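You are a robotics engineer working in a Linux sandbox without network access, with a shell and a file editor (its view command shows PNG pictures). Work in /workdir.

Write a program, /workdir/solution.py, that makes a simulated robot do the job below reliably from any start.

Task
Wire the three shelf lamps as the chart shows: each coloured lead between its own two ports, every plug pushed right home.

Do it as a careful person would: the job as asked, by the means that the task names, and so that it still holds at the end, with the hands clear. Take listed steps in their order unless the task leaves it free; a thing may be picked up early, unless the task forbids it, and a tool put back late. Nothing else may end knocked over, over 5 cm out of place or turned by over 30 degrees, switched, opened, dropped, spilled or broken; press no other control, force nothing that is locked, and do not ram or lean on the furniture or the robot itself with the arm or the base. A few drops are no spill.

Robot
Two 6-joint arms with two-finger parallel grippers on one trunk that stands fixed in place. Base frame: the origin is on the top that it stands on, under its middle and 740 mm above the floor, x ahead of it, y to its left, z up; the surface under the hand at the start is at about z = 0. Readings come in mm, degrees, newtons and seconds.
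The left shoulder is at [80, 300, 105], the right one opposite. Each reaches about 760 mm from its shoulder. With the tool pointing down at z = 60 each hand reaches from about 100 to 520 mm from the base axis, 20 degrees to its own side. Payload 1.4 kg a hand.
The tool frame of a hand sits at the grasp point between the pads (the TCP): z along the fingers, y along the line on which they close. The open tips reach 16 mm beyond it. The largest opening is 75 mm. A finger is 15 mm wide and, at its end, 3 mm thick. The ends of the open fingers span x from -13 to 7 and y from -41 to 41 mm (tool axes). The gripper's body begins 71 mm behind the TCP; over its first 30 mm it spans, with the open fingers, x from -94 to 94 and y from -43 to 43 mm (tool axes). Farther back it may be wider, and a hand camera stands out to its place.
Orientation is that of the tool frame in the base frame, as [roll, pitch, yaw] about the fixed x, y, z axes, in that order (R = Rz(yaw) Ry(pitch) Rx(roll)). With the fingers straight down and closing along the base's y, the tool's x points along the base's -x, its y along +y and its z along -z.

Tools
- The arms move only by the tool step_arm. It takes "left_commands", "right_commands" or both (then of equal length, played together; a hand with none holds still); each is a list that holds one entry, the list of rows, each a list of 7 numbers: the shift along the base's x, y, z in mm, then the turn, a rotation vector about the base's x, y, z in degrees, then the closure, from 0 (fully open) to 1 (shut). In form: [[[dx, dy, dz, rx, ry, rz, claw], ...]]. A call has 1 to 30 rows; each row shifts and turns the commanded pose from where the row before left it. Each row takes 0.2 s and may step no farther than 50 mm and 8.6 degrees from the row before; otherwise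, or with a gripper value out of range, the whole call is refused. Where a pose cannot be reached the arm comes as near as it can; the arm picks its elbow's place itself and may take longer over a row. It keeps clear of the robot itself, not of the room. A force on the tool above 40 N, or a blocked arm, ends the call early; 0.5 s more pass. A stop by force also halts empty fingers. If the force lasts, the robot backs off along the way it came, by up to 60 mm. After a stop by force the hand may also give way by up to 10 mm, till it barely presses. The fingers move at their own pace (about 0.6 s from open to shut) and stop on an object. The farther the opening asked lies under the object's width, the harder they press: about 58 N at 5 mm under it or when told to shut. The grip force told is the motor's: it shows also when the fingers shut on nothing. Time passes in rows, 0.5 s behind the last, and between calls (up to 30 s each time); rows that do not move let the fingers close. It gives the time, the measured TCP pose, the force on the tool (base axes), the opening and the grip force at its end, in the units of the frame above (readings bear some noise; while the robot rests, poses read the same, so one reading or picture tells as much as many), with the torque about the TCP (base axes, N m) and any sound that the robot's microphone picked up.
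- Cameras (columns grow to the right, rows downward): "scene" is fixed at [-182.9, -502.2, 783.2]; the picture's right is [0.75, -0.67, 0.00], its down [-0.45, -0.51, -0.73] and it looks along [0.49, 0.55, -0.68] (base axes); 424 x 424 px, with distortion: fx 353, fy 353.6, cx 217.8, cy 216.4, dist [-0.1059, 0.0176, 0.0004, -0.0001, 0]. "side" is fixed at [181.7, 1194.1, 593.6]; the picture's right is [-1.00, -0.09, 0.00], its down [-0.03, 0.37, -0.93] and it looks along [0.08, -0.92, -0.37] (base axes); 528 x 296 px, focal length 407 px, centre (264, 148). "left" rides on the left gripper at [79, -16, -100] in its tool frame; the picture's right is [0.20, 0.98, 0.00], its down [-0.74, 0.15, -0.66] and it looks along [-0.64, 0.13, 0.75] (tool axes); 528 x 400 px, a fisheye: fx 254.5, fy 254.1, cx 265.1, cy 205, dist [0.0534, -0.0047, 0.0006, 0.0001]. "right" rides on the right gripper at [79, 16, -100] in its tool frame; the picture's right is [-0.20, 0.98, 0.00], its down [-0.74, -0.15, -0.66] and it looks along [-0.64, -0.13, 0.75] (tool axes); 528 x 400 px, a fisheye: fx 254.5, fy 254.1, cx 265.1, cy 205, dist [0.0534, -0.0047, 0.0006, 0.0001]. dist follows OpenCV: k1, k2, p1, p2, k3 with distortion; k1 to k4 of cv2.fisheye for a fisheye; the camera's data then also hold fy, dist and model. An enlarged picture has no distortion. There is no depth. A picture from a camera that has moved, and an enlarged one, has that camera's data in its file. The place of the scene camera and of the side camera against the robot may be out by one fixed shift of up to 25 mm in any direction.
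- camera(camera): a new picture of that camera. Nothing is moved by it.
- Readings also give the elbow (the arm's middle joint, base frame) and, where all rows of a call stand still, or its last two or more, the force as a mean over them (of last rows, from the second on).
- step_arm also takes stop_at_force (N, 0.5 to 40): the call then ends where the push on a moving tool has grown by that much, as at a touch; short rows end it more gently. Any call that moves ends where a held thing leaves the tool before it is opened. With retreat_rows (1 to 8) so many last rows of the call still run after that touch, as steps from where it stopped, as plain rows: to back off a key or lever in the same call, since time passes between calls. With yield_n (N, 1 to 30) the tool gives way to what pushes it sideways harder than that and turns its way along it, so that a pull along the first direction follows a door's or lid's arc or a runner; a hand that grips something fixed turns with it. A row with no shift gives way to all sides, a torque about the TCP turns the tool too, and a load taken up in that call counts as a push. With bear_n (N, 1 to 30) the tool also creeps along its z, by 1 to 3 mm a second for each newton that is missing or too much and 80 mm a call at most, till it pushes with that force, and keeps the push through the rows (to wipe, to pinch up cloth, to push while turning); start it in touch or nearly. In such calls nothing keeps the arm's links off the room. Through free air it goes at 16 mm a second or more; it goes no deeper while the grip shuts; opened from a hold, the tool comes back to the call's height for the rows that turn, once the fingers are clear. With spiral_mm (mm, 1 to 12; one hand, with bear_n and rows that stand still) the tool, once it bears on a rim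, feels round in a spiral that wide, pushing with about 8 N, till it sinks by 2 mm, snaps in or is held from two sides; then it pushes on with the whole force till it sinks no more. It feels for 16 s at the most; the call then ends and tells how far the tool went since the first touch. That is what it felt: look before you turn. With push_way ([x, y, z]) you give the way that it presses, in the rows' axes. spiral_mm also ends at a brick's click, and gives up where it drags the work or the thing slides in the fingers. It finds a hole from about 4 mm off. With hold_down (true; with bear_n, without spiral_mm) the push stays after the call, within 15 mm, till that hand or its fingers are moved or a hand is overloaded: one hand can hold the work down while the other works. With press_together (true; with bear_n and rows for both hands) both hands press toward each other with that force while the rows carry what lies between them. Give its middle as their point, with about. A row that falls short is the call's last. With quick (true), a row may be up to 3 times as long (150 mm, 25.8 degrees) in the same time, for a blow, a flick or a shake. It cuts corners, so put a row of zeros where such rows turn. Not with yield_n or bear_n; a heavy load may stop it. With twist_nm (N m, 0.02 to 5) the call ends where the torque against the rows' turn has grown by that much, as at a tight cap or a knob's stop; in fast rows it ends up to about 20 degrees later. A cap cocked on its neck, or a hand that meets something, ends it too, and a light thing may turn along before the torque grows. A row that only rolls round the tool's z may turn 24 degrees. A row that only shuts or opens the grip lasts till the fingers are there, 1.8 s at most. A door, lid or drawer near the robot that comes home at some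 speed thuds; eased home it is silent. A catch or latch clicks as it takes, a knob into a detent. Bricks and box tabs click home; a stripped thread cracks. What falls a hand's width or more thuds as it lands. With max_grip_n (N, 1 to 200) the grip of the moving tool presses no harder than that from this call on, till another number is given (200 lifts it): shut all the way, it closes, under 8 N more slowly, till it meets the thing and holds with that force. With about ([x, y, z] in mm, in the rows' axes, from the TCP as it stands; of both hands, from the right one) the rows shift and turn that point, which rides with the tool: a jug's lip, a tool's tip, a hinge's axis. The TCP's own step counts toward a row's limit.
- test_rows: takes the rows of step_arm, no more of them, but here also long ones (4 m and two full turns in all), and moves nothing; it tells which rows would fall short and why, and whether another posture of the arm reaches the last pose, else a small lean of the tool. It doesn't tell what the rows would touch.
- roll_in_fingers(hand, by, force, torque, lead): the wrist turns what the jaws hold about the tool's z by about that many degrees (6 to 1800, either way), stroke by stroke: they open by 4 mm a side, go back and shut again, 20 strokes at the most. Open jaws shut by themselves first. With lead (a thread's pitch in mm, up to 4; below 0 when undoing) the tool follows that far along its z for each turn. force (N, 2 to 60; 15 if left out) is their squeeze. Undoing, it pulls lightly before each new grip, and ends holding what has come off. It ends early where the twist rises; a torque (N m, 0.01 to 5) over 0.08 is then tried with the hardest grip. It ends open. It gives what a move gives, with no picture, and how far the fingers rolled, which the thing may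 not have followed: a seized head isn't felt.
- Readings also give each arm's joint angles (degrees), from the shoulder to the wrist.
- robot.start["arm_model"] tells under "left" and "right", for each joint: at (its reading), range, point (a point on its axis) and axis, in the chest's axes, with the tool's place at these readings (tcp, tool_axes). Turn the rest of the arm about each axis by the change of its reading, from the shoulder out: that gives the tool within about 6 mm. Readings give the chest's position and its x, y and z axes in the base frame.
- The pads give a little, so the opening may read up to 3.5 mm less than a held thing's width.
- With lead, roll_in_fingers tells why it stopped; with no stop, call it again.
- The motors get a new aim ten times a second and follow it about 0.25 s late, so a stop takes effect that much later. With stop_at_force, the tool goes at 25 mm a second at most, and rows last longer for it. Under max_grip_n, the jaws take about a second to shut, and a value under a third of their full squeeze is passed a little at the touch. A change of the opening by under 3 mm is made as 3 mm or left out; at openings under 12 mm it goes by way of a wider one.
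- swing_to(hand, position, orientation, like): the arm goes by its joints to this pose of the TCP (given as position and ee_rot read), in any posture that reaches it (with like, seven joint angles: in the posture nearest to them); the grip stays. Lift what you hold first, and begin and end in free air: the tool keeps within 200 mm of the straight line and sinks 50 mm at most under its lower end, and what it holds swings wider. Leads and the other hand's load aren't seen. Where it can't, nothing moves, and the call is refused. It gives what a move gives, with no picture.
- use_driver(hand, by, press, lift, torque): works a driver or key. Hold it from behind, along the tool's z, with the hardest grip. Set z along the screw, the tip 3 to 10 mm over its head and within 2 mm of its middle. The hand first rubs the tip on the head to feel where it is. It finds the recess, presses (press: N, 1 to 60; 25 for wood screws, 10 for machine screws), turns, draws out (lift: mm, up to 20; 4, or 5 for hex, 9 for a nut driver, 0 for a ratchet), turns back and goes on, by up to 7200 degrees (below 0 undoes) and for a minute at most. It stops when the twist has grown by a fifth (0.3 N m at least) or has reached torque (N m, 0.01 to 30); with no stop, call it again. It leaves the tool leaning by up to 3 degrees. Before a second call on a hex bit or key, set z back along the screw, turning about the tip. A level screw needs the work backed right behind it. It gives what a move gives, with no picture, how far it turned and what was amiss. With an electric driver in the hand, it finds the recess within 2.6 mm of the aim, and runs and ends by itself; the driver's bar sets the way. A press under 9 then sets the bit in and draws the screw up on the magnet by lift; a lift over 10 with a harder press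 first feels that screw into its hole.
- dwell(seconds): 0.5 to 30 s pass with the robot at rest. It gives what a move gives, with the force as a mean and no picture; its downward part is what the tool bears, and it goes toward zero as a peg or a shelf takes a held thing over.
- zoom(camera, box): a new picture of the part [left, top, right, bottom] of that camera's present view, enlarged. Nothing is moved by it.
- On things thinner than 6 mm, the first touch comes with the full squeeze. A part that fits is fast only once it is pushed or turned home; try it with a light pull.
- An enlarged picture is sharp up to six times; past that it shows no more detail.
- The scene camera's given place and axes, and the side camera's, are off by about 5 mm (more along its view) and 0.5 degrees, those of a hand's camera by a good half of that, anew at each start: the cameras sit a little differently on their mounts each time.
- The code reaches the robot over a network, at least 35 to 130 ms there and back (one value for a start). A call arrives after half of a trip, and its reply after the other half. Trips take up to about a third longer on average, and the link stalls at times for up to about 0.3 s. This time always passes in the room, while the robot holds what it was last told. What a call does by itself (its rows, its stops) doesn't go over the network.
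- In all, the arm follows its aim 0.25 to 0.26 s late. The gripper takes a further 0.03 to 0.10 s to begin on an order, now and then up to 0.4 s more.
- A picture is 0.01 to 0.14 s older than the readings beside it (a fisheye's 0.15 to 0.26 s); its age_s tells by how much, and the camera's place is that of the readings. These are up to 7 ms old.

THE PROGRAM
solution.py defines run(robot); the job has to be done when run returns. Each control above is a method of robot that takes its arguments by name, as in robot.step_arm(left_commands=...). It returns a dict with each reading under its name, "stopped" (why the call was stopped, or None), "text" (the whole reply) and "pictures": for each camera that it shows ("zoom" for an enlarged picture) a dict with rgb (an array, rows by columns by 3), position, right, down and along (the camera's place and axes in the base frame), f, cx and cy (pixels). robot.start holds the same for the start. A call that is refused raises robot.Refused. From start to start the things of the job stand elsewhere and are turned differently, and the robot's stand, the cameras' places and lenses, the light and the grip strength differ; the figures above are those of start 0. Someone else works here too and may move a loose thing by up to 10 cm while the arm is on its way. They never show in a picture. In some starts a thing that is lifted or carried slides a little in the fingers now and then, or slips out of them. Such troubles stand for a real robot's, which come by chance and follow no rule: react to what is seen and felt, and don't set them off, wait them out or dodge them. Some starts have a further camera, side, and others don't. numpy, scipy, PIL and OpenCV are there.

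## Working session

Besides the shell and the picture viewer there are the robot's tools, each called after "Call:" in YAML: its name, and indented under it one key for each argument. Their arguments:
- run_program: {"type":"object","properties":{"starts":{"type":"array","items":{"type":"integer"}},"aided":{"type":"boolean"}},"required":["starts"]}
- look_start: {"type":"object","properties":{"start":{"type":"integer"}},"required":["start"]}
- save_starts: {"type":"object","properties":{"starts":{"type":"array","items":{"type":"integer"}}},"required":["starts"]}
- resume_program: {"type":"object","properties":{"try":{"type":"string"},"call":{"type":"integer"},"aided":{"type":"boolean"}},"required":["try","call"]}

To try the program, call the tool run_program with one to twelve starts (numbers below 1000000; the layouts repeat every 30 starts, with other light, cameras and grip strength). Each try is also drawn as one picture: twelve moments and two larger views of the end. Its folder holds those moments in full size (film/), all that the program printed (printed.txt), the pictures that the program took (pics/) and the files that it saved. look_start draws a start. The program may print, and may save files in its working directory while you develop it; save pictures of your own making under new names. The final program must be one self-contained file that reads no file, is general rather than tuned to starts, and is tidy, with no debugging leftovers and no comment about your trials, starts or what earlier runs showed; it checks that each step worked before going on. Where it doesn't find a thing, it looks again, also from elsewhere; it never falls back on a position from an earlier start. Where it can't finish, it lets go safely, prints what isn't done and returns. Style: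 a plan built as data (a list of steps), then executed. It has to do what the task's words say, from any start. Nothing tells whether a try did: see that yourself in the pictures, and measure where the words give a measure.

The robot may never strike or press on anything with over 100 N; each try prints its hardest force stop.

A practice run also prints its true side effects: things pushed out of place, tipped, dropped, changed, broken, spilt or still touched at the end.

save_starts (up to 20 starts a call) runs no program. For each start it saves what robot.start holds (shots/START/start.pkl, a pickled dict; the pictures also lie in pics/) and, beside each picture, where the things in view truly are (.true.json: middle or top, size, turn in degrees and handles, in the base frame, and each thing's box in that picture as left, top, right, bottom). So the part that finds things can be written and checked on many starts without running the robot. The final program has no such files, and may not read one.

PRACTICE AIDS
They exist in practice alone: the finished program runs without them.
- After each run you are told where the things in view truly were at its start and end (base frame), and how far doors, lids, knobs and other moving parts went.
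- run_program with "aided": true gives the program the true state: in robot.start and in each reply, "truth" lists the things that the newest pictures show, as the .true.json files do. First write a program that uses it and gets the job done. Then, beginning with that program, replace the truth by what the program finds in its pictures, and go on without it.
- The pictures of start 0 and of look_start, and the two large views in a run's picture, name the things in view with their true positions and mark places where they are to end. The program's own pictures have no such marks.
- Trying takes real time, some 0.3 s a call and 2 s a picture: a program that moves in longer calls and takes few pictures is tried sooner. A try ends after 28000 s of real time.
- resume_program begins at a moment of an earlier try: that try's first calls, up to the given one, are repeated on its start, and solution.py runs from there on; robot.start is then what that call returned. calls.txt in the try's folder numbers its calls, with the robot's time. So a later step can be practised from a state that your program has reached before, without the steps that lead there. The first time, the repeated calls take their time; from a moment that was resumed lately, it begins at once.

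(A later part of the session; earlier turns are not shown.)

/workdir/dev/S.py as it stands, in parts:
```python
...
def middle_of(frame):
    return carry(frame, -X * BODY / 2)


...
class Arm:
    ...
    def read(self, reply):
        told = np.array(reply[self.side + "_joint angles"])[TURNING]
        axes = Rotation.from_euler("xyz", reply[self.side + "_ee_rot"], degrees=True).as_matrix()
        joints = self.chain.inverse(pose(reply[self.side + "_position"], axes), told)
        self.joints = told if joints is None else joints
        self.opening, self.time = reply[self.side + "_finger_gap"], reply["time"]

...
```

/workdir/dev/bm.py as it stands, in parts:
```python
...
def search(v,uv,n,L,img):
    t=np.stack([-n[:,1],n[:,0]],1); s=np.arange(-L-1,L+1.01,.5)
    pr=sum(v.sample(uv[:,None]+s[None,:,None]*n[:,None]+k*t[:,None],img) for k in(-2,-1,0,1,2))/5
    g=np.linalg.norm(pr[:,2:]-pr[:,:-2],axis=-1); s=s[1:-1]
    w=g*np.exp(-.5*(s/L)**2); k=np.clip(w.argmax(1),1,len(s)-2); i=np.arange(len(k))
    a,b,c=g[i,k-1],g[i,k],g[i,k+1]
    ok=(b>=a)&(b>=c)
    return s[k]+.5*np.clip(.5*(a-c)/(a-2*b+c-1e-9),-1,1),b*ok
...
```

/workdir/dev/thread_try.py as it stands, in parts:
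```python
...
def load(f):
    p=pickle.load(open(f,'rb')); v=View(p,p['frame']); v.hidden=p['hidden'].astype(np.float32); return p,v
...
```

Call:
run_program:
  starts: [548589,126270,805722,838772,161166,610321,142849,248334,180570,103372,815317,697528]
  aided: true

```text
start 548589: the program ran to its end; ended at 907 s after 495 calls; force stops 0; side effects: none; picture: runs/040_start548589/film.png
truly, at the start (base frame, mm): red lead middle [165.0, -2.0, 4.0]; red barrel plug middle [280.0, 40.0, 7.0], turned -91.0 degrees; red barrel plug middle [278.0, -50.0, 7.0], turned -93.0 degrees; blue lead middle [259.0, 104.0, 3.0]; blue barrel plug middle [354.0, 181.0, 7.0], turned -73.0 degrees; blue barrel plug middle [381.0, 95.0, 7.0], turned -73.0 degrees; yellow lead middle [201.0, -392.0, 3.0]; yellow barrel plug middle [323.0, -378.0, 7.0], turned -105.0 degrees; yellow barrel plug middle [300.0, -465.0, 7.0], turned -105.0 degrees; black lead middle [235.0, -97.0, 4.0]; black barrel plug middle [361.0, -81.0, 6.0], turned -109.0 degrees; black barrel plug middle [331.0, -166.0, 7.0], turned -110.0 degrees; orange lead middle [258.0, -80.0, 3.0]; orange barrel plug middle [372.0, -35.0, 7.0], turned -90.0 degrees; orange barrel plug middle [372.0, -125.0, 7.0], turned -90.0 degrees; wiring chart middle [645.0, -14.0, 178.0], turned -93.0 degrees
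truly, at the end (base frame, mm): red lead middle [314.0, 212.0, 17.0]; red barrel plug middle [427.0, 260.0, 34.0], turned -90.0 degrees; red barrel plug middle [427.0, 167.0, 35.0], turned -90.0 degrees; blue lead middle [321.0, 26.0, 16.0]; blue barrel plug middle [427.0, 123.0, 34.0], turned -91.0 degrees; blue barrel plug middle [427.0, -75.0, 34.0], turned -90.0 degrees; yellow lead middle [320.0, -206.0, 17.0]; yellow barrel plug middle [427.0, -115.0, 34.0], turned -90.0 degrees; yellow barrel plug middle [427.0, -300.0, 34.0], turned -90.0 degrees; black lead middle [320.0, -74.0, 17.0]; black barrel plug middle [427.0, 25.0, 34.0], turned -90.0 degrees; black barrel plug middle [427.0, -155.0, 34.0], turned -91.0 degrees; orange lead middle [325.0, -301.0, 15.0]; orange barrel plug middle [427.0, -195.0, 34.0], turned -90.0 degrees; orange barrel plug middle [427.0, -415.0, 34.0], turned -91.0 degrees
Could not put the red plug into dimmer in: the fingers did not shut on the red plug alone.
All ten plugs are in their ports and right home.

start 126270: the program ran to its end; ended at 888 s after 682 calls; force stops 0; side effects: none; picture: runs/040_start126270/film.png
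truly, at the start (base frame, mm): red lead middle [256.0, 151.0, 3.0]; red barrel plug middle [349.0, 230.0, 7.0], turned -71.0 degrees; red barrel plug middle [378.0, 145.0, 7.0], turned -71.0 degrees; blue lead middle [191.0, 348.0, 3.0]; blue barrel plug middle [313.0, 355.0, 7.0], turned -109.0 degrees; blue barrel plug middle [284.0, 269.0, 7.0], turned -109.0 degrees; yellow lead middle [240.0, -303.0, 3.0]; yellow barrel plug middle [362.0, -291.0, 7.0], turned -106.0 degrees; yellow barrel plug middle [337.0, -378.0, 7.0], turned -106.0 degrees; black lead middle [187.0, 9.0, 4.0]; black barrel plug middle [309.0, -5.0, 7.0], turned -116.0 degrees; black barrel plug middle [267.0, -83.0, 7.0], turned -118.0 degrees; orange lead middle [273.0, -13.0, 3.0]; orange barrel plug middle [389.0, 28.0, 7.0], turned -93.0 degrees; orange barrel plug middle [385.0, -62.0, 7.0], turned -93.0 degrees; wiring chart middle [633.0, -34.0, 178.0], turned -92.0 degrees
truly, at the end (base frame, mm): red lead middle [326.0, 279.0, 17.0]; red barrel plug middle [427.0, 360.0, 34.0], turned -90.0 degrees; red barrel plug middle [427.0, 267.0, 34.0], turned -90.0 degrees; blue lead middle [322.0, 132.0, 20.0]; blue barrel plug middle [427.0, 223.0, 34.0], turned -90.0 degrees; blue barrel plug middle [427.0, 25.0, 34.0], turned -90.0 degrees; yellow lead middle [324.0, -125.0, 18.0]; yellow barrel plug middle [427.0, -15.0, 34.0], turned -90.0 degrees; yellow barrel plug middle [427.0, -200.0, 34.0], turned -90.0 degrees; black lead middle [322.0, 24.0, 21.0]; black barrel plug middle [427.0, -55.0, 34.0], turned 90.0 degrees; black barrel plug middle [427.0, 125.0, 34.0], turned -89.0 degrees; orange lead middle [330.0, -187.0, 16.0]; orange barrel plug middle [427.0, -95.0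, 34.0], turned -90.0 degrees; orange barrel plug middle [427.0, -315.0, 34.0], turned -91.0 degrees
Could not put the black plug into splitter 2: the black plug did not go into splitter 2.
Could not put the blue plug into splitter in: another cable runs between the fingers and the blue plug.
Could not put the blue plug into splitter in: the left arm fell short.
the left arm fell short
All ten plugs are in their ports and right home.

start 805722: the program ran to its end; ended at 983 s after 518 calls; force stops 0; side effects: none; picture: runs/040_start805722/film.png
truly, at the start (base frame, mm): red lead middle [196.0, 175.0, 3.0]; red barrel plug middle [318.0, 157.0, 7.0], turned -117.0 degrees; red barrel plug middle [272.0, 80.0, 7.0], turned -121.0 degrees; blue lead middle [285.0, 258.0, 3.0]; blue barrel plug middle [398.0, 304.0, 7.0], turned -89.0 degrees; blue barrel plug middle [400.0, 214.0, 7.0], turned -89.0 degrees; yellow lead middle [180.0, -211.0, 3.0]; yellow barrel plug middle [303.0, -215.0, 7.0], turned -110.0 degrees; yellow barrel plug middle [267.0, -297.0, 7.0], turned -113.0 degrees; black lead middle [135.0, -106.0, 4.0]; black barrel plug middle [238.0, -40.0, 7.0], turned -81.0 degrees; black barrel plug middle [255.0, -129.0, 6.0], turned -78.0 degrees; orange lead middle [253.0, -59.0, 3.0]; orange barrel plug middle [360.0, 1.0, 7.0], turned -82.0 degrees; orange barrel plug middle [372.0, -88.0, 7.0], turned -82.0 degrees; wiring chart middle [645.0, -74.0, 178.0], turned -89.0 degrees
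truly, at the end (base frame, mm): red lead middle [314.0, 267.0, 16.0]; red barrel plug middle [427.0, 310.0, 34.0], turned -91.0 degrees; red barrel plug middle [427.0, 217.0, 34.0], turned -90.0 degrees; blue lead middle [322.0, 77.0, 15.0]; blue barrel plug middle [427.0, 173.0, 34.0], turned -90.0 degrees; blue barrel plug middle [427.0, -25.0, 34.0], turned -90.0 degrees; yellow lead middle [320.0, -152.0, 20.0]; yellow barrel plug middle [427.0, -65.0, 34.0], turned -90.0 degrees; yellow barrel plug middle [427.0, -250.0, 34.0], turned -91.0 degrees; black lead middle [364.0, -16.0, 22.0]; black barrel plug middle [427.0, -105.0, 34.0], turned 90.0 degrees; black barrel plug middle [427.0, 75.0, 34.0], turned 91.0 degrees; orange lead middle [329.0, -237.0, 15.0]; orange barrel plug middle [426.0, -144.0, 34.0], turned -92.0 degrees; orange barrel plug middle [427.0, -365.0, 34.0], turned -89.0 degrees; wiring chart middle [645.0, -74.0, 178.0], turned -89.0 degrees
Could not put the black plug into brass lamp: the fingers did not shut on the black plug alone.
All ten plugs are in their ports and right home.

start 838772: the program ran to its end; ended at 1101 s after 614 calls; force stops 0; side effects: none; picture: runs/040_start838772/film.png
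truly, at the start (base frame, mm): red lead middle [181.0, 136.0, 4.0]; red barrel plug middle [274.0, 205.0, 7.0], turned -78.0 degrees; red barrel plug middle [308.0, 128.0, 6.0], turned -77.0 degrees; blue lead middle [225.0, 477.0, 3.0]; blue barrel plug middle [339.0, 523.0, 7.0], turned -89.0 degrees; blue barrel plug middle [340.0, 433.0, 7.0], turned -89.0 degrees; yellow lead middle [121.0, -99.0, 3.0]; yellow barrel plug middle [238.0, -63.0, 7.0], turned -94.0 degrees; yellow barrel plug middle [231.0, -152.0, 7.0], turned -94.0 degrees; black lead middle [249.0, -40.0, 3.0]; black barrel plug middle [371.0, -46.0, 7.0], turned -114.0 degrees; black barrel plug middle [334.0, -128.0, 7.0], turned -114.0 degrees; orange lead middle [230.0, 131.0, 3.0]; orange barrel plug middle [348.0, 153.0, 7.0], turned -99.0 degrees; orange barrel plug middle [335.0, 64.0, 7.0], turned -99.0 degrees; wiring chart middle [649.0, 116.0, 178.0], turned -91.0 degrees
truly, at the end (base frame, mm): red lead middle [315.0, 402.0, 16.0]; red barrel plug middle [427.0, 460.0, 34.0], turned -90.0 degrees; red barrel plug middle [427.0, 367.0, 34.0], turned -90.0 degrees; blue lead middle [321.0, 224.0, 16.0]; blue barrel plug middle [427.0, 323.0, 34.0], turned -90.0 degrees; blue barrel plug middle [427.0, 125.0, 34.0], turned -90.0 degrees; yellow lead middle [328.0, -33.0, 17.0]; yellow barrel plug middle [427.0, 85.0, 34.0], turned -89.0 degrees; yellow barrel plug middle [427.0, -100.0, 34.0], turned -90.0 degrees; black lead middle [334.0, 106.0, 16.0]; black barrel plug middle [427.0, 225.0, 34.0], turned -90.0 degrees; black barrel plug middle [427.0, 45.0, 34.0], turned -90.0 degrees; orange lead middle [335.0, -79.0, 17.0]; orange barrel plug middle [427.0, 5.0, 34.0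], turned -90.0 degrees; orange barrel plug middle [427.0, -215.0, 34.0], turned -91.0 degrees; wiring chart middle [649.0, 116.0, 178.0], turned -91.0 degrees
Could not put the black plug into splitter 2: the fingers did not shut on the black plug alone.
Could not put the yellow plug into white lamp: the yellow plug did not go into white lamp.
All ten plugs are in their ports and right home.

start 161166: the program ran to its end; ended at 632 s after 353 calls; force stops 0; side effects: none; picture: runs/040_start161166/film.png
truly, at the start (base frame, mm): red lead middle [216.0, 214.0, 4.0]; red barrel plug middle [308.0, 295.0, 7.0], turned -70.0 degrees; red barrel plug middle [339.0, 211.0, 6.0], turned -71.0 degrees; blue lead middle [254.0, 394.0, 3.0]; blue barrel plug middle [345.0, 476.0, 7.0], turned -70.0 degrees; blue barrel plug middle [376.0, 391.0, 7.0], turned -70.0 degrees; yellow lead middle [162.0, -44.0, 3.0]; yellow barrel plug middle [283.0, -25.0, 7.0], turned -103.0 degrees; yellow barrel plug middle [263.0, -113.0, 7.0], turned -103.0 degrees; black lead middle [243.0, -68.0, 5.0]; black barrel plug middle [352.0, -24.0, 7.0], turned -87.0 degrees; black barrel plug middle [357.0, -113.0, 7.0], turned -87.0 degrees; orange lead middle [273.0, 162.0, 3.0]; orange barrel plug middle [396.0, 166.0, 7.0], turned -109.0 degrees; orange barrel plug middle [364.0, 82.0, 7.0], turned -109.0 degrees; wiring chart middle [647.0, 167.0, 178.0], turned -92.0 degrees
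truly, at the end (base frame, mm): red lead middle [319.0, 391.0, 17.0]; red barrel plug middle [427.0, 460.0, 34.0], turned -90.0 degrees; red barrel plug middle [427.0, 367.0, 34.0], turned -90.0 degrees; blue lead middle [327.0, 245.0, 16.0]; blue barrel plug middle [427.0, 323.0, 34.0], turned -90.0 degrees; blue barrel plug middle [427.0, 125.0, 34.0], turned -91.0 degrees; yellow lead middle [320.0, -5.0, 17.0]; yellow barrel plug middle [427.0, 85.0, 34.0], turned -90.0 degrees; yellow barrel plug middle [427.0, -100.0, 34.0], turned -91.0 degrees; black lead middle [321.0, 129.0, 15.0]; black barrel plug middle [427.0, 225.0, 34.0], turned -90.0 degrees; black barrel plug middle [427.0, 45.0, 34.0], turned -90.0 degrees; orange lead middle [325.0, -98.0, 17.0]; orange barrel plug middle [427.0, 5.0, 34.0], turned -90.0 degrees; orange barrel plug middle [427.0, -214.0, 34.0], turned -92.0 degrees; wiring chart middle [647.0, 167.0, 178.0], turned -92.0 degrees
All ten plugs are in their ports and right home.

start 610321: the program ran to its end; ended at 797 s after 454 calls; force stops 0; side effects: none; picture: runs/040_start610321/film.png
truly, at the start (base frame, mm): red lead middle [243.0, 54.0, 3.0]; red barrel plug middle [342.0, 126.0, 7.0], turned -75.0 degrees; red barrel plug middle [364.0, 39.0, 7.0], turned -75.0 degrees; blue lead middle [159.0, 139.0, 3.0]; blue barrel plug middle [234.0, 236.0, 7.0], turned -59.0 degrees; blue barrel plug middle [280.0, 159.0, 7.0], turned -59.0 degrees; yellow lead middle [270.0, -404.0, 3.0]; yellow barrel plug middle [382.0, -354.0, 7.0], turned -88.0 degrees; yellow barrel plug middle [386.0, -444.0, 7.0], turned -88.0 degrees; black lead middle [234.0, -129.0, 4.0]; black barrel plug middle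 [351.0, -92.0, 6.0], turned -94.0 degrees; black barrel plug middle [345.0, -182.0, 6.0], turned -94.0 degrees; orange lead middle [222.0, -61.0, 3.0]; orange barrel plug middle [344.0, -45.0, 7.0], turned -104.0 degrees; orange barrel plug middle [322.0, -132.0, 7.0], turned -104.0 degrees; wiring chart middle [643.0, -82.0, 178.0], turned -86.0 degrees
truly, at the end (base frame, mm): red lead middle [314.0, 213.0, 16.0]; red barrel plug middle [427.0, 260.0, 34.0], turned -90.0 degrees; red barrel plug middle [427.0, 167.0, 34.0], turned -90.0 degrees; blue lead middle [321.0, 23.0, 16.0]; blue barrel plug middle [427.0, 123.0, 34.0], turned -90.0 degrees; blue barrel plug middle [427.0, -75.0, 34.0], turned -90.0 degrees; yellow lead middle [320.0, -207.0, 16.0]; yellow barrel plug middle [427.0, -115.0, 34.0], turned -90.0 degrees; yellow barrel plug middle [427.0, -300.0, 34.0], turned -90.0 degrees; black lead middle [372.0, -112.0, 28.0]; black barrel plug middle [427.0, 25.0, 34.0], turned 91.0 degrees; black barrel plug middle [427.0, -155.0, 34.0], turned 89.0 degrees; orange lead middle [328.0, -290.0, 17.0]; orange barrel plug middle [427.0, -195.0, 34.0], turned -90.0 degrees; orange barrel plug middle [427.0, -414.0, 34.0], turned -92.0 degrees; wiring chart middle [643.0, -82.0, 178.0], turned -86.0 degrees
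All ten plugs are in their ports and right home.

start 142849: the program ran to its end; ended at 830 s after 477 calls; force stops 0; side effects: none; picture: runs/040_start142849/film.png
truly, at the start (base frame, mm): red lead middle [212.0, 165.0, 3.0]; red barrel plug middle [312.0, 235.0, 7.0], turned -77.0 degrees; red barrel plug middle [333.0, 147.0, 7.0], turned -77.0 degrees; blue lead middle [245.0, 317.0, 3.0]; blue barrel plug middle [358.0, 365.0, 7.0], turned -88.0 degrees; blue barrel plug middle [360.0, 275.0, 7.0], turned -88.0 degrees; yellow lead middle [237.0, -267.0, 3.0]; yellow barrel plug middle [348.0, -217.0, 7.0], turned -88.0 degrees; yellow barrel plug middle [352.0, -307.0, 7.0], turned -88.0 degrees; black lead middle [218.0, -41.0, 4.0]; black barrel plug middle [323.0, 31.0, 6.0], turned -69.0 degrees; black barrel plug middle [335.0, -60.0, 7.0], turned -78.0 degrees; orange lead middle [270.0, 52.0, 3.0]; orange barrel plug middle [400.0, 81.0, 7.0], turned -100.0 degrees; orange barrel plug middle [361.0, -11.0, 7.0], turned -90.0 degrees; wiring chart middle [641.0, 14.0, 178.0], turned -86.0 degrees
truly, at the end (base frame, mm): red lead middle [319.0, 291.0, 17.0]; red barrel plug middle [427.0, 360.0, 34.0], turned -90.0 degrees; red barrel plug middle [427.0, 267.0, 34.0], turned -90.0 degrees; blue lead middle [326.0, 145.0, 19.0]; blue barrel plug middle [427.0, 223.0, 34.0], turned -90.0 degrees; blue barrel plug middle [427.0, 25.0, 34.0], turned -90.0 degrees; yellow lead middle [327.0, -129.0, 20.0]; yellow barrel plug middle [427.0, -15.0, 34.0], turned -90.0 degrees; yellow barrel plug middle [427.0, -200.0, 34.0], turned -91.0 degrees; black lead middle [339.0, 38.0, 19.0]; black barrel plug middle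 [427.0, -55.0, 34.0], turned -90.0 degrees; black barrel plug middle [427.0, 125.0, 34.0], turned -89.0 degrees; orange lead middle [329.0, -188.0, 18.0]; orange barrel plug middle [427.0, -95.0, 34.0], turned -90.0 degrees
Could not put the black plug into splitter 2: something holds the hand back from splitter 2.
All ten plugs are in their ports and right home.

start 248334: the program ran to its end; ended at 656 s after 378 calls; force stops 0; side effects: none; picture: runs/040_start248334/film.png
truly, at the start (base frame, mm): red lead middle [268.0, 11.0, 3.0]; red barrel plug middle [349.0, 103.0, 7.0], turned -63.0 degrees; red barrel plug middle [390.0, 23.0, 7.0], turned -63.0 degrees; blue lead middle [147.0, 137.0, 3.0]; blue barrel plug middle [264.0, 174.0, 7.0], turned -94.0 degrees; blue barrel plug middle [258.0, 84.0, 7.0], turned -94.0 degrees; yellow lead middle [260.0, -343.0, 3.0]; yellow barrel plug middle [379.0, -317.0, 7.0], turned -101.0 degrees; yellow barrel plug middle [366.0, -407.0, 7.0], turned -100.0 degrees; black lead middle [196.0, -263.0, 4.0]; black barrel plug middle [300.0, -196.0, 7.0], turned -78.0 degrees; black barrel plug middle [316.0, -284.0, 7.0], turned -81.0 degrees; orange lead middle [235.0, -167.0, 6.0]; orange barrel plug middle [306.0, -71.0, 7.0], turned -56.0 degrees; orange barrel plug middle [356.0, -145.0, 7.0], turned -57.0 degrees; wiring chart middle [655.0, -119.0, 178.0], turned -90.0 degrees
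truly, at the end (base frame, mm): red lead middle [314.0, 215.0, 16.0]; red barrel plug middle [427.0, 260.0, 34.0], turned -90.0 degrees; red barrel plug middle [427.0, 167.0, 34.0], turned -90.0 degrees; blue lead middle [321.0, 24.0, 16.0]; blue barrel plug middle [427.0, 123.0, 34.0], turned -90.0 degrees; blue barrel plug middle [427.0, -75.0, 34.0], turned -90.0 degrees; yellow lead middle [323.0, -226.0, 17.0]; yellow barrel plug middle [426.0, -115.0, 34.0], turned -89.0 degrees; yellow barrel plug middle [427.0, -300.0, 34.0], turned -90.0 degrees; black lead middle [322.0, -79.0, 16.0]; black barrel plug middle [427.0, 25.0, 34.0], turned -90.0 degrees; black barrel plug middle [427.0, -155.0, 33.0], turned -89.0 degrees; orange lead middle [342.0, -271.0, 21.0]; orange barrel plug middle [427.0, -195.0, 34.0], turned -91.0 degrees; orange barrel plug middle [427.0, -415.0, 34.0], turned -91.0 degrees; wiring chart middle [655.0, -119.0, 178.0], turned -90.0 degrees
All ten plugs are in their ports and right home.

start 180570: the program ran to its end; ended at 871 s after 551 calls; force stops 0; side effects: none; picture: runs/040_start180570/film.png
truly, at the start (base frame, mm): red lead middle [256.0, 151.0, 3.0]; red barrel plug middle [349.0, 230.0, 7.0], turned -71.0 degrees; red barrel plug middle [378.0, 145.0, 7.0], turned -71.0 degrees; blue lead middle [191.0, 348.0, 3.0]; blue barrel plug middle [313.0, 355.0, 7.0], turned -109.0 degrees; blue barrel plug middle [284.0, 269.0, 7.0], turned -109.0 degrees; yellow lead middle [240.0, -303.0, 3.0]; yellow barrel plug middle [362.0, -291.0, 7.0], turned -106.0 degrees; yellow barrel plug middle [337.0, -378.0, 7.0], turned -106.0 degrees; black lead middle [187.0, 9.0, 4.0]; black barrel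 plug middle [309.0, -5.0, 7.0], turned -116.0 degrees; black barrel plug middle [267.0, -83.0, 7.0], turned -118.0 degrees; orange lead middle [273.0, -13.0, 3.0]; orange barrel plug middle [389.0, 28.0, 7.0], turned -93.0 degrees; orange barrel plug middle [385.0, -62.0, 7.0], turned -93.0 degrees; wiring chart middle [633.0, -34.0, 178.0], turned -92.0 degrees
truly, at the end (base frame, mm): red lead middle [326.0, 279.0, 18.0]; red barrel plug middle [427.0, 360.0, 34.0], turned -90.0 degrees; red barrel plug middle [427.0, 267.0, 34.0], turned -90.0 degrees; blue lead middle [322.0, 132.0, 20.0]; blue barrel plug middle [427.0, 223.0, 34.0], turned -90.0 degrees; blue barrel plug middle [427.0, 25.0, 34.0], turned -90.0 degrees; yellow lead middle [324.0, -123.0, 19.0]; yellow barrel plug middle [427.0, -15.0, 34.0], turned -90.0 degrees; yellow barrel plug middle [427.0, -200.0, 34.0], turned -91.0 degrees; black lead middle [328.0, 22.0, 23.0]; black barrel plug middle [427.0, -55.0, 34.0], turned 90.0 degrees; black barrel plug middle [427.0, 125.0, 34.0], turned -90.0 degrees; orange lead middle [330.0, -186.0, 16.0]; orange barrel plug middle [427.0, -95.0, 34.0], turned -90.0 degrees; orange barrel plug middle [426.0, -315.0, 34.0], turned -91.0 degrees
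Could not put the blue plug into splitter in: another cable runs between the fingers and the blue plug.
All ten plugs are in their ports and right home.

start 103372: the program ran to its end; ended at 795 s after 450 calls; force stops 0; side effects: none; picture: runs/040_start103372/film.png
truly, at the start (base frame, mm): red lead middle [200.0, 278.0, 4.0]; red barrel plug middle [322.0, 279.0, 7.0], turned -110.0 degrees; red barrel plug middle [291.0, 194.0, 7.0], turned -112.0 degrees; blue lead middle [230.0, 353.0, 3.0]; blue barrel plug middle [336.0, 414.0, 7.0], turned -81.0 degrees; blue barrel plug middle [350.0, 325.0, 7.0], turned -82.0 degrees; yellow lead middle [135.0, -97.0, 3.0]; yellow barrel plug middle [256.0, -76.0, 7.0], turned -102.0 degrees; yellow barrel plug middle [238.0, -165.0, 7.0], turned -102.0 degrees; black lead middle [261.0, -96.0, 3.0]; black barrel plug middle [383.0, -91.0, 7.0], turned -109.0 degrees; black barrel plug middle [355.0, -176.0, 7.0], turned -109.0 degrees; orange lead middle [224.0, 37.0, 3.0]; orange barrel plug middle [343.0, 67.0, 7.0], turned -97.0 degrees; orange barrel plug middle [331.0, -23.0, 7.0], turned -97.0 degrees; wiring chart middle [641.0, 167.0, 178.0], turned -88.0 degrees
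truly, at the end (base frame, mm): red lead middle [319.0, 341.0, 17.0]; red barrel plug middle [427.0, 410.0, 34.0], turned -90.0 degrees; red barrel plug middle [427.0, 317.0, 34.0], turned -90.0 degrees; blue lead middle [327.0, 195.0, 16.0]; blue barrel plug middle [427.0, 273.0, 34.0], turned -91.0 degrees; blue barrel plug middle [427.0, 75.0, 34.0], turned -91.0 degrees; yellow lead middle [324.0, -76.0, 21.0]; yellow barrel plug middle [427.0, 34.0, 35.0], turned -88.0 degrees; yellow barrel plug middle [427.0, -150.0, 34.0], turned -91.0 degrees; black lead middle [324.0, 67.0, 17.0]; black barrel plug middle [427.0, 175.0, 34.0], turned -89.0 degrees; black barrel plug middle [427.0, -5.0, 34.0], turned -90.0 degrees; orange lead middle [333.0, -130.0, 22.0]; orange barrel plug middle [427.0, -45.0, 34.0], turned -90.0 degrees; orange barrel plug middle [427.0, -265.0, 34.0], turned -91.0 degrees; wiring chart middle [641.0, 167.0, 178.0], turned -88.0 degrees
Could not put the orange plug into splitter 3: something holds the hand back from splitter 3.
All ten plugs are in their ports and right home.

start 815317: the program ran to its end; ended at 976 s after 558 calls; force stops 0; side effects: none; picture: runs/040_start815317/film.png
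truly, at the start (base frame, mm): red lead middle [267.0, 184.0, 3.0]; red barrel plug middle [389.0, 196.0, 7.0], turned -106.0 degrees; red barrel plug middle [365.0, 110.0, 7.0], turned -106.0 degrees; blue lead middle [259.0, 377.0, 3.0]; blue barrel plug middle [379.0, 357.0, 7.0], turned -121.0 degrees; blue barrel plug middle [333.0, 280.0, 7.0], turned -121.0 degrees; yellow lead middle [201.0, -150.0, 3.0]; yellow barrel plug middle [322.0, -129.0, 7.0], turned -102.0 degrees; yellow barrel plug middle [303.0, -217.0, 7.0], turned -102.0 degrees; black lead middle [161.0, -36.0, 3.0]; black barrel plug middle [272.0, 16.0, 7.0], turned -86.0 degrees; black barrel plug middle [278.0, -73.0, 7.0], turned -86.0 degrees; orange lead middle [259.0, -29.0, 5.0]; orange barrel plug middle [371.0, 13.0, 7.0], turned -91.0 degrees; orange barrel plug middle [370.0, -77.0, 7.0], turned -91.0 degrees; wiring chart middle [634.0, 37.0, 178.0], turned -93.0 degrees
truly, at the end (base frame, mm): red lead middle [315.0, 309.0, 16.0]; red barrel plug middle [427.0, 360.0, 34.0], turned -90.0 degrees; red barrel plug middle [427.0, 267.0, 34.0], turned -90.0 degrees; blue lead middle [322.0, 131.0, 15.0]; blue barrel plug middle [426.0, 223.0, 33.0], turned -91.0 degrees; blue barrel plug middle [427.0, 25.0, 34.0], turned -91.0 degrees; yellow lead middle [348.0, -128.0, 25.0]; yellow barrel plug middle [427.0, -200.0, 34.0], turned -91.0 degrees; yellow barrel plug middle [427.0, -15.0, 34.0], turned -89.0 degrees; black lead middle [319.0, 34.0, 16.0]; black barrel plug middle [427.0, 125.0, 34.0], turned -90.0 degrees; black barrel plug middle [427.0, -55.0, 34.0], turned -90.0 degrees; orange lead middle [330.0, -198.0, 16.0]; orange barrel plug middle [427.0, -95.0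, 34.0], turned -90.0 degrees; orange barrel plug middle [427.0, -315.0, 34.0], turned -90.0 degrees
Could not put the yellow plug into splitter 1: the yellow plug did not go into splitter 1.
Could not put the yellow plug into white lamp: the yellow plug did not go into white lamp.
All ten plugs are in their ports and right home.

start 697528: the program ran to its end; ended at 1214 s after 652 calls; force stops 4, the hardest at 40 N; side effects: none; picture: runs/040_start697528/film.png
truly, at the start (base frame, mm): red lead middle [272.0, 289.0, 3.0]; red barrel plug middle [392.0, 263.0, 7.0], turned -124.0 degrees; red barrel plug middle [342.0, 188.0, 7.0], turned -124.0 degrees; blue lead middle [191.0, 209.0, 3.0]; blue barrel plug middle [254.0, 314.0, 7.0], turned -53.0 degrees; blue barrel plug middle [309.0, 243.0, 7.0], turned -52.0 degrees; yellow lead middle [257.0, -274.0, 3.0]; yellow barrel plug middle [330.0, -176.0, 7.0], turned -59.0 degrees; yellow barrel plug middle [377.0, -253.0, 7.0], turned -59.0 degrees; black lead middle [136.0, -12.0, 4.0]; black barrel plug middle [246.0, 41.0, 6.0], turned -85.0 degrees; black barrel plug middle [253.0, -47.0, 7.0], turned -85.0 degrees; orange lead middle [222.0, 38.0, 3.0]; orange barrel plug middle [329.0, 97.0, 7.0], turned -83.0 degrees; orange barrel plug middle [340.0, 7.0, 7.0], turned -83.0 degrees; wiring chart middle [648.0, 108.0, 178.0], turned -88.0 degrees
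truly, at the end (base frame, mm): red lead middle [315.0, 361.0, 16.0]; red barrel plug middle [427.0, 410.0, 34.0], turned -90.0 degrees; red barrel plug middle [427.0, 317.0, 34.0], turned -90.0 degrees; blue lead middle [322.0, 173.0, 15.0]; blue barrel plug middle [427.0, 273.0, 34.0], turned -90.0 degrees; blue barrel plug middle [427.0, 75.0, 34.0], turned -89.0 degrees; yellow lead middle [337.0, -26.0, 19.0]; yellow barrel plug middle [427.0, 35.0, 34.0], turned -90.0 degrees; yellow barrel plug middle [427.0, -150.0, 34.0], turned -91.0 degrees; black lead middle [337.0, 47.0, 18.0]; black barrel plug middle [427.0, 174.0, 34.0], turned -87.0 degrees; black barrel plug middle [426.0, -5.0, 33.0], turned -91.0 degrees; orange lead middle [328.0, -140.0, 16.0]; orange barrel plug middle [426.0, -45.0, 34.0], turned -91.0 degrees; orange barrel plug middle [427.0, -265.0, 34.0], turned -91.0 degrees; wiring chart middle [648.0, 108.0, 178.0], turned -88.0 degrees
Could not put the blue plug into splitter in: the blue plug did not go into splitter in.
Could not put the black plug into brass lamp: the fingers did not shut on the black plug alone.
Could not put the yellow plug into white lamp: the yellow plug did not go into white lamp.
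Could not put the black plug into splitter 2: the black plug did not go into splitter 2.
All ten plugs are in their ports and right home.
```

```bash
cd /workdir; for r in 040_start697528; do echo "--- $r"; grep -n -B34 "did not go into" runs/$r/log.txt | cut -c1-230 | grep -v "fix\|test\|pic"; done
```

```text
--- 040_start697528
186-  282 c167   hold [-0.6  0.2  0.2 -0.  -0.3  0.7] 1.0 0
187-  286 c168   line [-3.   2.8 -0.8]
188-  289 c169   line [-0.7 -1.5  1.6]
189-  291 c170   line [-2.7 -0.9  0.5]
190-  294 c171   touch [-4.7 -0.5 -0.8]
191-  296 c172     ~ l [-28.3   2.2  46.4] F [-29.7, 2.9, 0.7] 
192-  298 c173   pressed [-7.  -2.3 32.3] False 0 24
196-  300 c176   hold [ 0.4 -0.  -0.2 -0.   0.1 -0.1] 1.0 0
197-  303 c177   line [-3.1  3.1 -1.9]
198-  306 c178   line [-3.1  0.5  0.7]
199-  309 c179     ~ l [-32.2   0.1  45.6] F [-14.1, 2.2, 0.9] 
200-  309 c179   touch [-4.4 -0.1  0. ]
201-  311 c180     ~ l [-28.4   2.4  46.9] F [-29.9, 5.4, 0.7] 
202-  313 c181   pressed [-6.4 -1.6 32.9] False 0 24
203-  317 c182     ~ l [-33.9  -1.1  43.3] F [-3.4, 2.7, -2.1] ['stopped in row 18 (left hand): the arm was blocked; the commanded pose is now the measured one']
204-  317 c182   pressed [-5.6 -1.2 32.9] False 5 25
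208-  318 c185   hold [-0.   0.1  0.1 -0.  -0.1  0.1] 1.0 0
209-  322 c186   line [-0.6  6.6  2. ]
210-  324 c187   line [-3.6  1.5  0.9]
211-  327 c188   line [-3.5  1.1 -0.4]
212-  330 c189   line [-4.4 -0.3 -0.9]
213-  333 c190     ~ l [-32.   -0.1  46.7] F [-14.5, 3.5, -1.2] 
214-  333 c190   touch [-4.4  0.1  1. ]
215-  334 c191     ~ l [-28.5   2.1  48.7] F [-29.2, 5.5, -1.6] 
216-  337 c192   pressed [-6.6 -0.1 34.8] False 0 24
217:  337 c192 !! the blue plug did not go into splitter in
--
342-  567 c318   line [-1.8 -1.2 -0.6]
343-  570 c319   line [-3.3 -0.8  0.2]
344-  573 c320     ~ r [ -32.4 -226.    44.2] F [-17.5, -0.5, 1.8] 
345-  573 c320   touch [-4.7 -1.7 -1.6]
346-  575 c321     ~ r [ -29.4 -227.2   46.2] F [-33.9, -3.4, 2.6] 
347-  576 c322   pressed [  -6.  -225.9   31.1] False 0 24
348-  579 c323     ~ r [ -33.6 -224.3   41.2] F [2.3, 3.2, 0.3] ['stopped in row 10 (right hand): the force on the tool passed its limit at 40 N (the readings are from after the stop); the commanded pose is now the measured one']
349-  579 c323   pressed [  -5.8 -226.2   29.9] False 5 25
353-  581 c326   hold [ 1.2  0.1 -0.3  0.   0.5  0.5] 0.95 0
354-  584 c327   line [-3.6 -3.5  1.8]
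355-  587 c328   line [-1.5  1.2  0.5]
356-  589 c329   line [-1.6  0.9  1.4]
357-  592 c330   line [-0.3  0.5  2. ]
358-  594 c331   line [-3.3 -0.3 -0. ]
359-  598 c332   touch [-2.3 -2.2  0.5]
360-  600 c333     ~ r [ -28.9 -227.9   48.1] F [-32.0, -3.4, 2.4] 
361-  601 c334   pressed [  -4.2 -226.8   32.6] False 0 24
362-  605 c335     ~ r [ -33.1 -224.4   41.7] F [0.8, 2.0, 0.8] ['stopped in row 19 (right hand): the force on the tool passed its limit at 40 N (the readings are from after the stop); the commanded pose is now the measured one']
363-  605 c335   pressed [  -3.8 -226.7   30.7] False 5 25
367-  607 c338   hold [ 0.9 -0.2 -0.   0.  -0.1 -0.3] 0.92 0
368-  610 c339   line [-1.  -2.1  1.6]
369-  613 c340   line [-1.2  0.9  3.9]
370-  616 c341   line [-4.7 -0.8 -0.7]
371-  619 c342   touch [-1.8 -2.2  2.4]
372-  621 c343     ~ r [ -29.2 -227.6   49.9] F [-28.1, -0.8, 3.0] 
373-  622 c344   pressed [  -3.5 -226.1   35.1] False 0 24
374-  625 c345     ~ r [ -33.4 -224.6   43.9] F [1.3, 2.7, 0.4] ['stopped in row 11 (right hand): the force on the tool passed its limit at 40 N (the readings are from after the stop); the commanded pose is now the measured one']
375-  625 c345   pressed [  -3.2 -227.    32.9] False 5 25
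376:  625 c345 !! the yellow plug did not go into white lamp
--
531-  908 c497   line [-0.  -6.7  3. ]
532-  911 c498   line [-0.1  1.2  3.5]
533-  913 c499   line [-0.4  2.6  3.9]
534-  916 c500   line [-2.9 -1.1 -0.6]
535-  918 c501   line [-3.8 -0.4 -0.8]
536-  922 c502   touch [-5.2 -2.2 -2.1]
537-  924 c503     ~ r [-25.8 -84.3  45.7] F [-31.3, -6.3, 1.5] 
538-  925 c504   pressed [ -6.9 -81.2  31.3] False 0 24
542-  927 c507   hold [ 0.4 -0.1 -0.2  0.   0.5 -0.3] 0.89 0
543-  931 c508   line [-0.4 -8.7 -0.5]
544-  934 c509   line [-1.   0.6  3.1]
545-  936 c510   line [-1.6 -0.8  2.7]
546-  939 c511   line [-1.4  2.1  4. ]
547-  941 c512   line [-2.6 -0.5  0.9]
548-  944 c513   touch [-3.3 -1.7  0.1]
549-  946 c514     ~ r [-24.1 -83.9  47.5] F [-29.4, -3.7, 2.0] 
550-  948 c515   pressed [ -5.  -80.6  32.7] False 0 24
551-  950 c516     ~ r [-29.6 -80.8  40.3] F [1.5, 4.1, 0.9] ['stopped in row 8 (right hand): the force on the tool passed its limit at 40 N (the readings are from after the stop); the commanded pose is now the measured one']
552-  950 c516   pressed [ -5.4 -82.4  28.9] False 5 25
556-  952 c519   hold [-1.1 -0.1 -0.1  0.   0.1 -0.3] 0.86 0
557-  956 c520   line [-0.1 -4.8  4.7]
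558-  959 c521   line [-2.8 -2.9  0.8]
559-  961 c522   line [-2.9 -0.6  0.8]
560-  965 c523   touch [-4.2 -0.2  1.5]
561-  966 c524     ~ r [-24.2 -82.5  49.2] F [-28.4, -3.2, 1.7] 
562-  968 c525   pressed [ -5.9 -79.1  35.1] False 0 24
563-  972 c526     ~ r [-23.9 -82.2  48.9] F [-28.6, 3.7, 6.0] 
564-  974 c527   pressed [ -6.  -79.5  33.4] False 5 25
565:  974 c527 !! the black plug did not go into splitter 2
```

```bash
cd /workdir/dev; cat > ins_err.py <<'E'
import sys,glob,pickle,re,numpy as np
from S import *
np.set_printoptions(precision=1,suppress=True,linewidth=200)
def rows(run):
    L=open(run+'/log.txt').read().split('\n'); last=None; fix=None; out=[]; cur=None
    for l in L:
        m=re.search(r'pic (\d+h)',l)
        if m: last=m.group(1); cur=None
        if '  fix' in l: fix=l.split('fix')[1]
        if '  line' in l: line=np.array(l.split('[')[1].strip(']').split(),float)
        if '  touch' in l:
            cur=dict(pic=last,fix=fix,line=line,touch=np.array(l.split('[')[1].strip(']').split(),float),snap=False,n=0); out.append(cur)
        if '  pressed' in l and cur is not None:
            cur['n']+=1; cur['snap']|='True' in l; cur['end']=np.array(l.split('[')[1].split(']')[0].split(),float)
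        if '==' in l: cur=None
    for c in out:
        p=pickle.load(open(f"{run}/{c['pic']}.pkl",'rb')); t=p['truth']
        t=t['things'] if isinstance(t,dict) else t
        mid=middle_of(p['plug']); c['side']=p['side']; c['colour']=p['colour']
        c['mid']=mid
        P=[np.array(o['centre'],float) for o in t if 'plug' in o['name'] and p['colour'] in o['name']]
        best=min(((np.linalg.norm(q-[440.5,by,0]-mid),by,q) for q in P for by in (-75,-25,25,75,125)),key=lambda k:k[0],default=None)
        c['err']=None if best is None else best[2]-[440.5,best[1],0]-mid
    return out
if __name__=='__main__':
    for run in sys.argv[1:]:
        print(run)
        for c in rows(run): print(' ',c['pic'],c['side'][0],c['colour'][:3],'y',round(c['mid'][1]),'true-est',c['err'],'line',c['line'],'touch',c['touch'],c['snap'],c['n'],c['fix'])
E
python ins_err.py ../runs/040_start697528 ../runs/040_start815317
```

```text
../runs/040_start697528
  018h l red y 333 true-est [-0.4 -0.5  0.1] line [-3.3 -0.1  0.2] touch [-4.  -1.6  1.8] True 1  [ 0.2  1.5  0.7 -0.2  0.  -0.3] 0.82 2
  026h l red y 238 true-est [-2.  -0.7  0.1] line [-2.7  0.   1.2] touch [-2.9 -1.   0.4] True 1  [-0.8  0.5  0.1 -0.2 -0.2 -0.2] 0.75 2
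  034h r ora y -339 true-est [-0.8 -0.2 -0.3] line [-3.8  0.4  0. ] touch [-4.3 -0.5  1.4] True 1  [-0.4  1.4 -0.7 -0.3  0.2  0. ] 0.89 1
  044h r ora y -122 true-est [-3.1 -0.2  0.6] line [-2.2 -0.4  0.7] touch [-2.3 -1.  -0.1] True 1  [-0.2 -0.7  0.6 -0.2  0.3 -0. ] 0.82 4
  056h l blu y 1 true-est [-2.3 -0.4 -0.1] line [-2.7 -0.9  0.5] touch [-4.7 -0.5 -0.8] False 1  [ 0.4 -1.2  0.2 -0.3 -0.3  0. ] 0.65 3
  058h l blu y 1 true-est [-1.7  0.4  0.2] line [-3.1  0.5  0.7] touch [-4.4 -0.1  0. ] False 2  [-0.5 -1.6  0.1 -0.2  0.1  0.1] 0.63 2
  060h l blu y 4 true-est [-2.4  0.4  0.3] line [-4.4 -0.3 -0.9] touch [-4.4  0.1  1. ] False 1  [-0.7 -0.9 -0.2 -0.2 -0.  -0. ] 0.64 2
  082h r yel y -42 true-est [-2.5 -0.4  0.6] line [-2.5  0.3 -0.9] touch [-2.8 -1.2  0.1] True 1  [ 0.4 -1.1  0.1  0.   0.2 -0.1] 0.75 4
  103h r yel y -225 true-est [-3.4  1.3  2.5] line [-3.3 -0.8  0.2] touch [-4.7 -1.7 -1.6] False 2  [-4.4  3.  -2.2  0.3  1.6  0.4] 0.74 0
  105h r yel y -229 true-est [-4.6  2.   2.7] line [-3.3 -0.3 -0. ] touch [-2.3 -2.2  0.5] False 2  [-2.9  0.8  0.5  0.2  0.3 -0. ] 0.75 0
  107h r yel y -227 true-est [-5.3  2.   3. ] line [-4.7 -0.8 -0.7] touch [-1.8 -2.2  2.4] False 2  [-2.1  0.9 -0.5  0.2  0.7  0.1] 0.71 0
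  116h r yel y -227 true-est [-2.5  1.2  0.8] line [-4.5  0.2 -0.9] touch [-2.1 -3.   0. ] True 1  [-2.2 -1.1  1.  -0.4  0.6 -0. ] 0.9 1
  125h l blu y -1 true-est [-1.1  0.8  0.1] line [-3.6  1.1  0.4] touch [-4.   1.6  0.3] True 1  [-0.8 -2.  -1.5 -0.6 -0.8 -0.3] 0.68 1
  133h l blu y 197 true-est [-2.9 -0.2  1.5] line [-2.6 -0.1  0.4] touch [-1.   1.2  0.1] True 1  [-1.  -1.   0.1 -0.5 -0.3 -0.1] 0.79 1
  142h l bla y 98 true-est [ 7.5 -2.1  0.9] line [-7.   1.2  2.1] touch [-10.4   3.2  -2.8] True 1  [-0.  -2.5 -0.4 -0.7 -0.5 -0.2] 0.68 1
  151h r bla y -88 true-est [-1.   0.7  2.2] line [-3.8 -0.4 -0.8] touch [-5.2 -2.2 -2.1] False 1  [-1.4 -1.8  1.4 -0.5  0.2 -0.1] 0.8 0
  153h r bla y -86 true-est [-2.6  1.   2.6] line [-2.6 -0.5  0.9] touch [-3.3 -1.7  0.1] False 2  [-0.1 -0.9  1.7  0.   0.2 -0.2] 0.78 0
  155h r bla y -84 true-est [-1.8  0.8  2.2] line [-2.9 -0.6  0.8] touch [-4.2 -0.2  1.5] False 2  [ 0.1 -0.6 -0.1 -0.2  0.1 -0. ] 0.79 0
  164h r bla y -80 true-est [-2.7  0.5  2.4] line [-3.8 -0.4 -0.2] touch [-4.4 -2.8 -2.3] True 2  [ 0.1 -0.6 -0.9 -0.1  0.4  0. ] 0.82 0
../runs/040_start815317
  017h r ora y -339 true-est [-1.1  0.3  0.1] line [-3.7  0.1 -0.8] touch [-4.1  0.3  1.1] True 1  [-0.8 -0.1 -1.  -0.8  0.3 -0.1] 0.88 1
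  025h r ora y -118 true-est [-3.   0.4  0.6] line [-3.4  0.6  0.2] touch [-2.5 -1.2  0.6] True 1  [-0.7 -1.2  0.2 -0.3  0.5  0.1] 0.79 4
  033h l blu y 2 true-est [-1.2  0.3 -0.1] line [-3.6  0.8 -1.9] touch [-3.5  2.6 -0.1] True 1  [ 2.1 -1.6 -0.2 -0.1 -0.3  0.2] 0.74 2
  041h l blu y 200 true-est [-2.3 -0.4  0.4] line [-4.7 -0.1  0.2] touch [-3.3  2.4  0.6] True 1  [-0.1 -0.8  0.5 -0.4 -0.2 -0. ] 0.86 3
  050h l red y 334 true-est [-1.5 -0.5  0.2] line [-3.4  0.  -0.4] touch [-3.5 -1.7  0.8] True 1  [-0.9  0.1 -0.3 -0.1 -0.1 -0.1] 0.87 1
  066h l red y 238 true-est [-2.2  0.2  0.3] line [-4.3  0.5  0.3] touch [-2.4  0.4  0.7] True 1  [-0.8 -0.7 -0.2 -0.4 -0.3 -0.1] 0.76 1
  084h l bla y 98 true-est [-3.8 -0.6  0.7] line [-3.7  0.3 -0. ] touch [-1.4  1.3 -0.1] True 1  [-0.1 -1.4 -0.4 -0.3 -0.4 -0.2] 0.71 2
  095h l bla y -81 true-est [-2.5  0.1  0.3] line [-1.8  0.1 -0.6] touch [-2.6  1.6 -0.5] True 1  [-0.3 -1.6 -1.8  0.  -0.2  0.2] 0.78 2
  105h r yel y -40 true-est [-4.  -2.7 -3.6] line [-2.6  0.7  0.7] touch [-2.4 -2.9  0.2] False 2  [-0.2 -1.2  1.6 -0.2  0.4 -0.1] 0.79 1
  107h r yel y -46 true-est [-6.  -1.3 -4.9] line [-3.2 -0.3 -0. ] touch [ 1.1 -1.6  3.2] False 2  [-1.  -0.6  1.1 -0.1 -0.1 -0.1] 0.78 1
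  109h r yel y -41 true-est [-7.1 -0.4 -5.9] line [-2.7  0.   0.4] touch [10.3 -3.6  8.7] False 0  [-0.3 -0.2  0.2 -0.2  0.  -0. ] 0.73 1
  131h r yel y -47 true-est [-3.2  0.6  1.3] line [-3.3 -0.5 -0.4] touch [-0.8 -3.2 -0.4] True 1  [-1.4 -0.8  0.5 -0.1  0.2 -0. ] 0.7 1
  142h r yel y -224 true-est [ 7.   0.3 -2.6] line [-4.6 -0.6  0.6] touch [-11.   -1.9  -2.3] False 1  [-7.9  2.5 -5.7 -0.   2.5  0.3] 0.7 0
  144h r yel y -229 true-est [ 5.7  0.2 -4.8] line [-3.8  0.2 -0.9] touch [-12.1  -0.6  -6.1] False 0  [-9.3  2.9 -2.6  0.6  1.8  0.3] 0.62 0
  146h r yel y -226 true-est [ 3.6 -0.5 -3.9] line [-2.  -0.4  0.8] touch [-9.9 -0.6 -2.5] False 1  [-1.6  0.7  0.3  0.1  0.4 -0.2] 0.75 0
  155h r yel y -225 true-est [-1.7  1.4  0. ] line [-2.8 -0.4  0.6] touch [-3.3 -2.   0.8] True 1  [-7.7  2.  -5.4 -0.   2.5  0.3] 0.66 0
```

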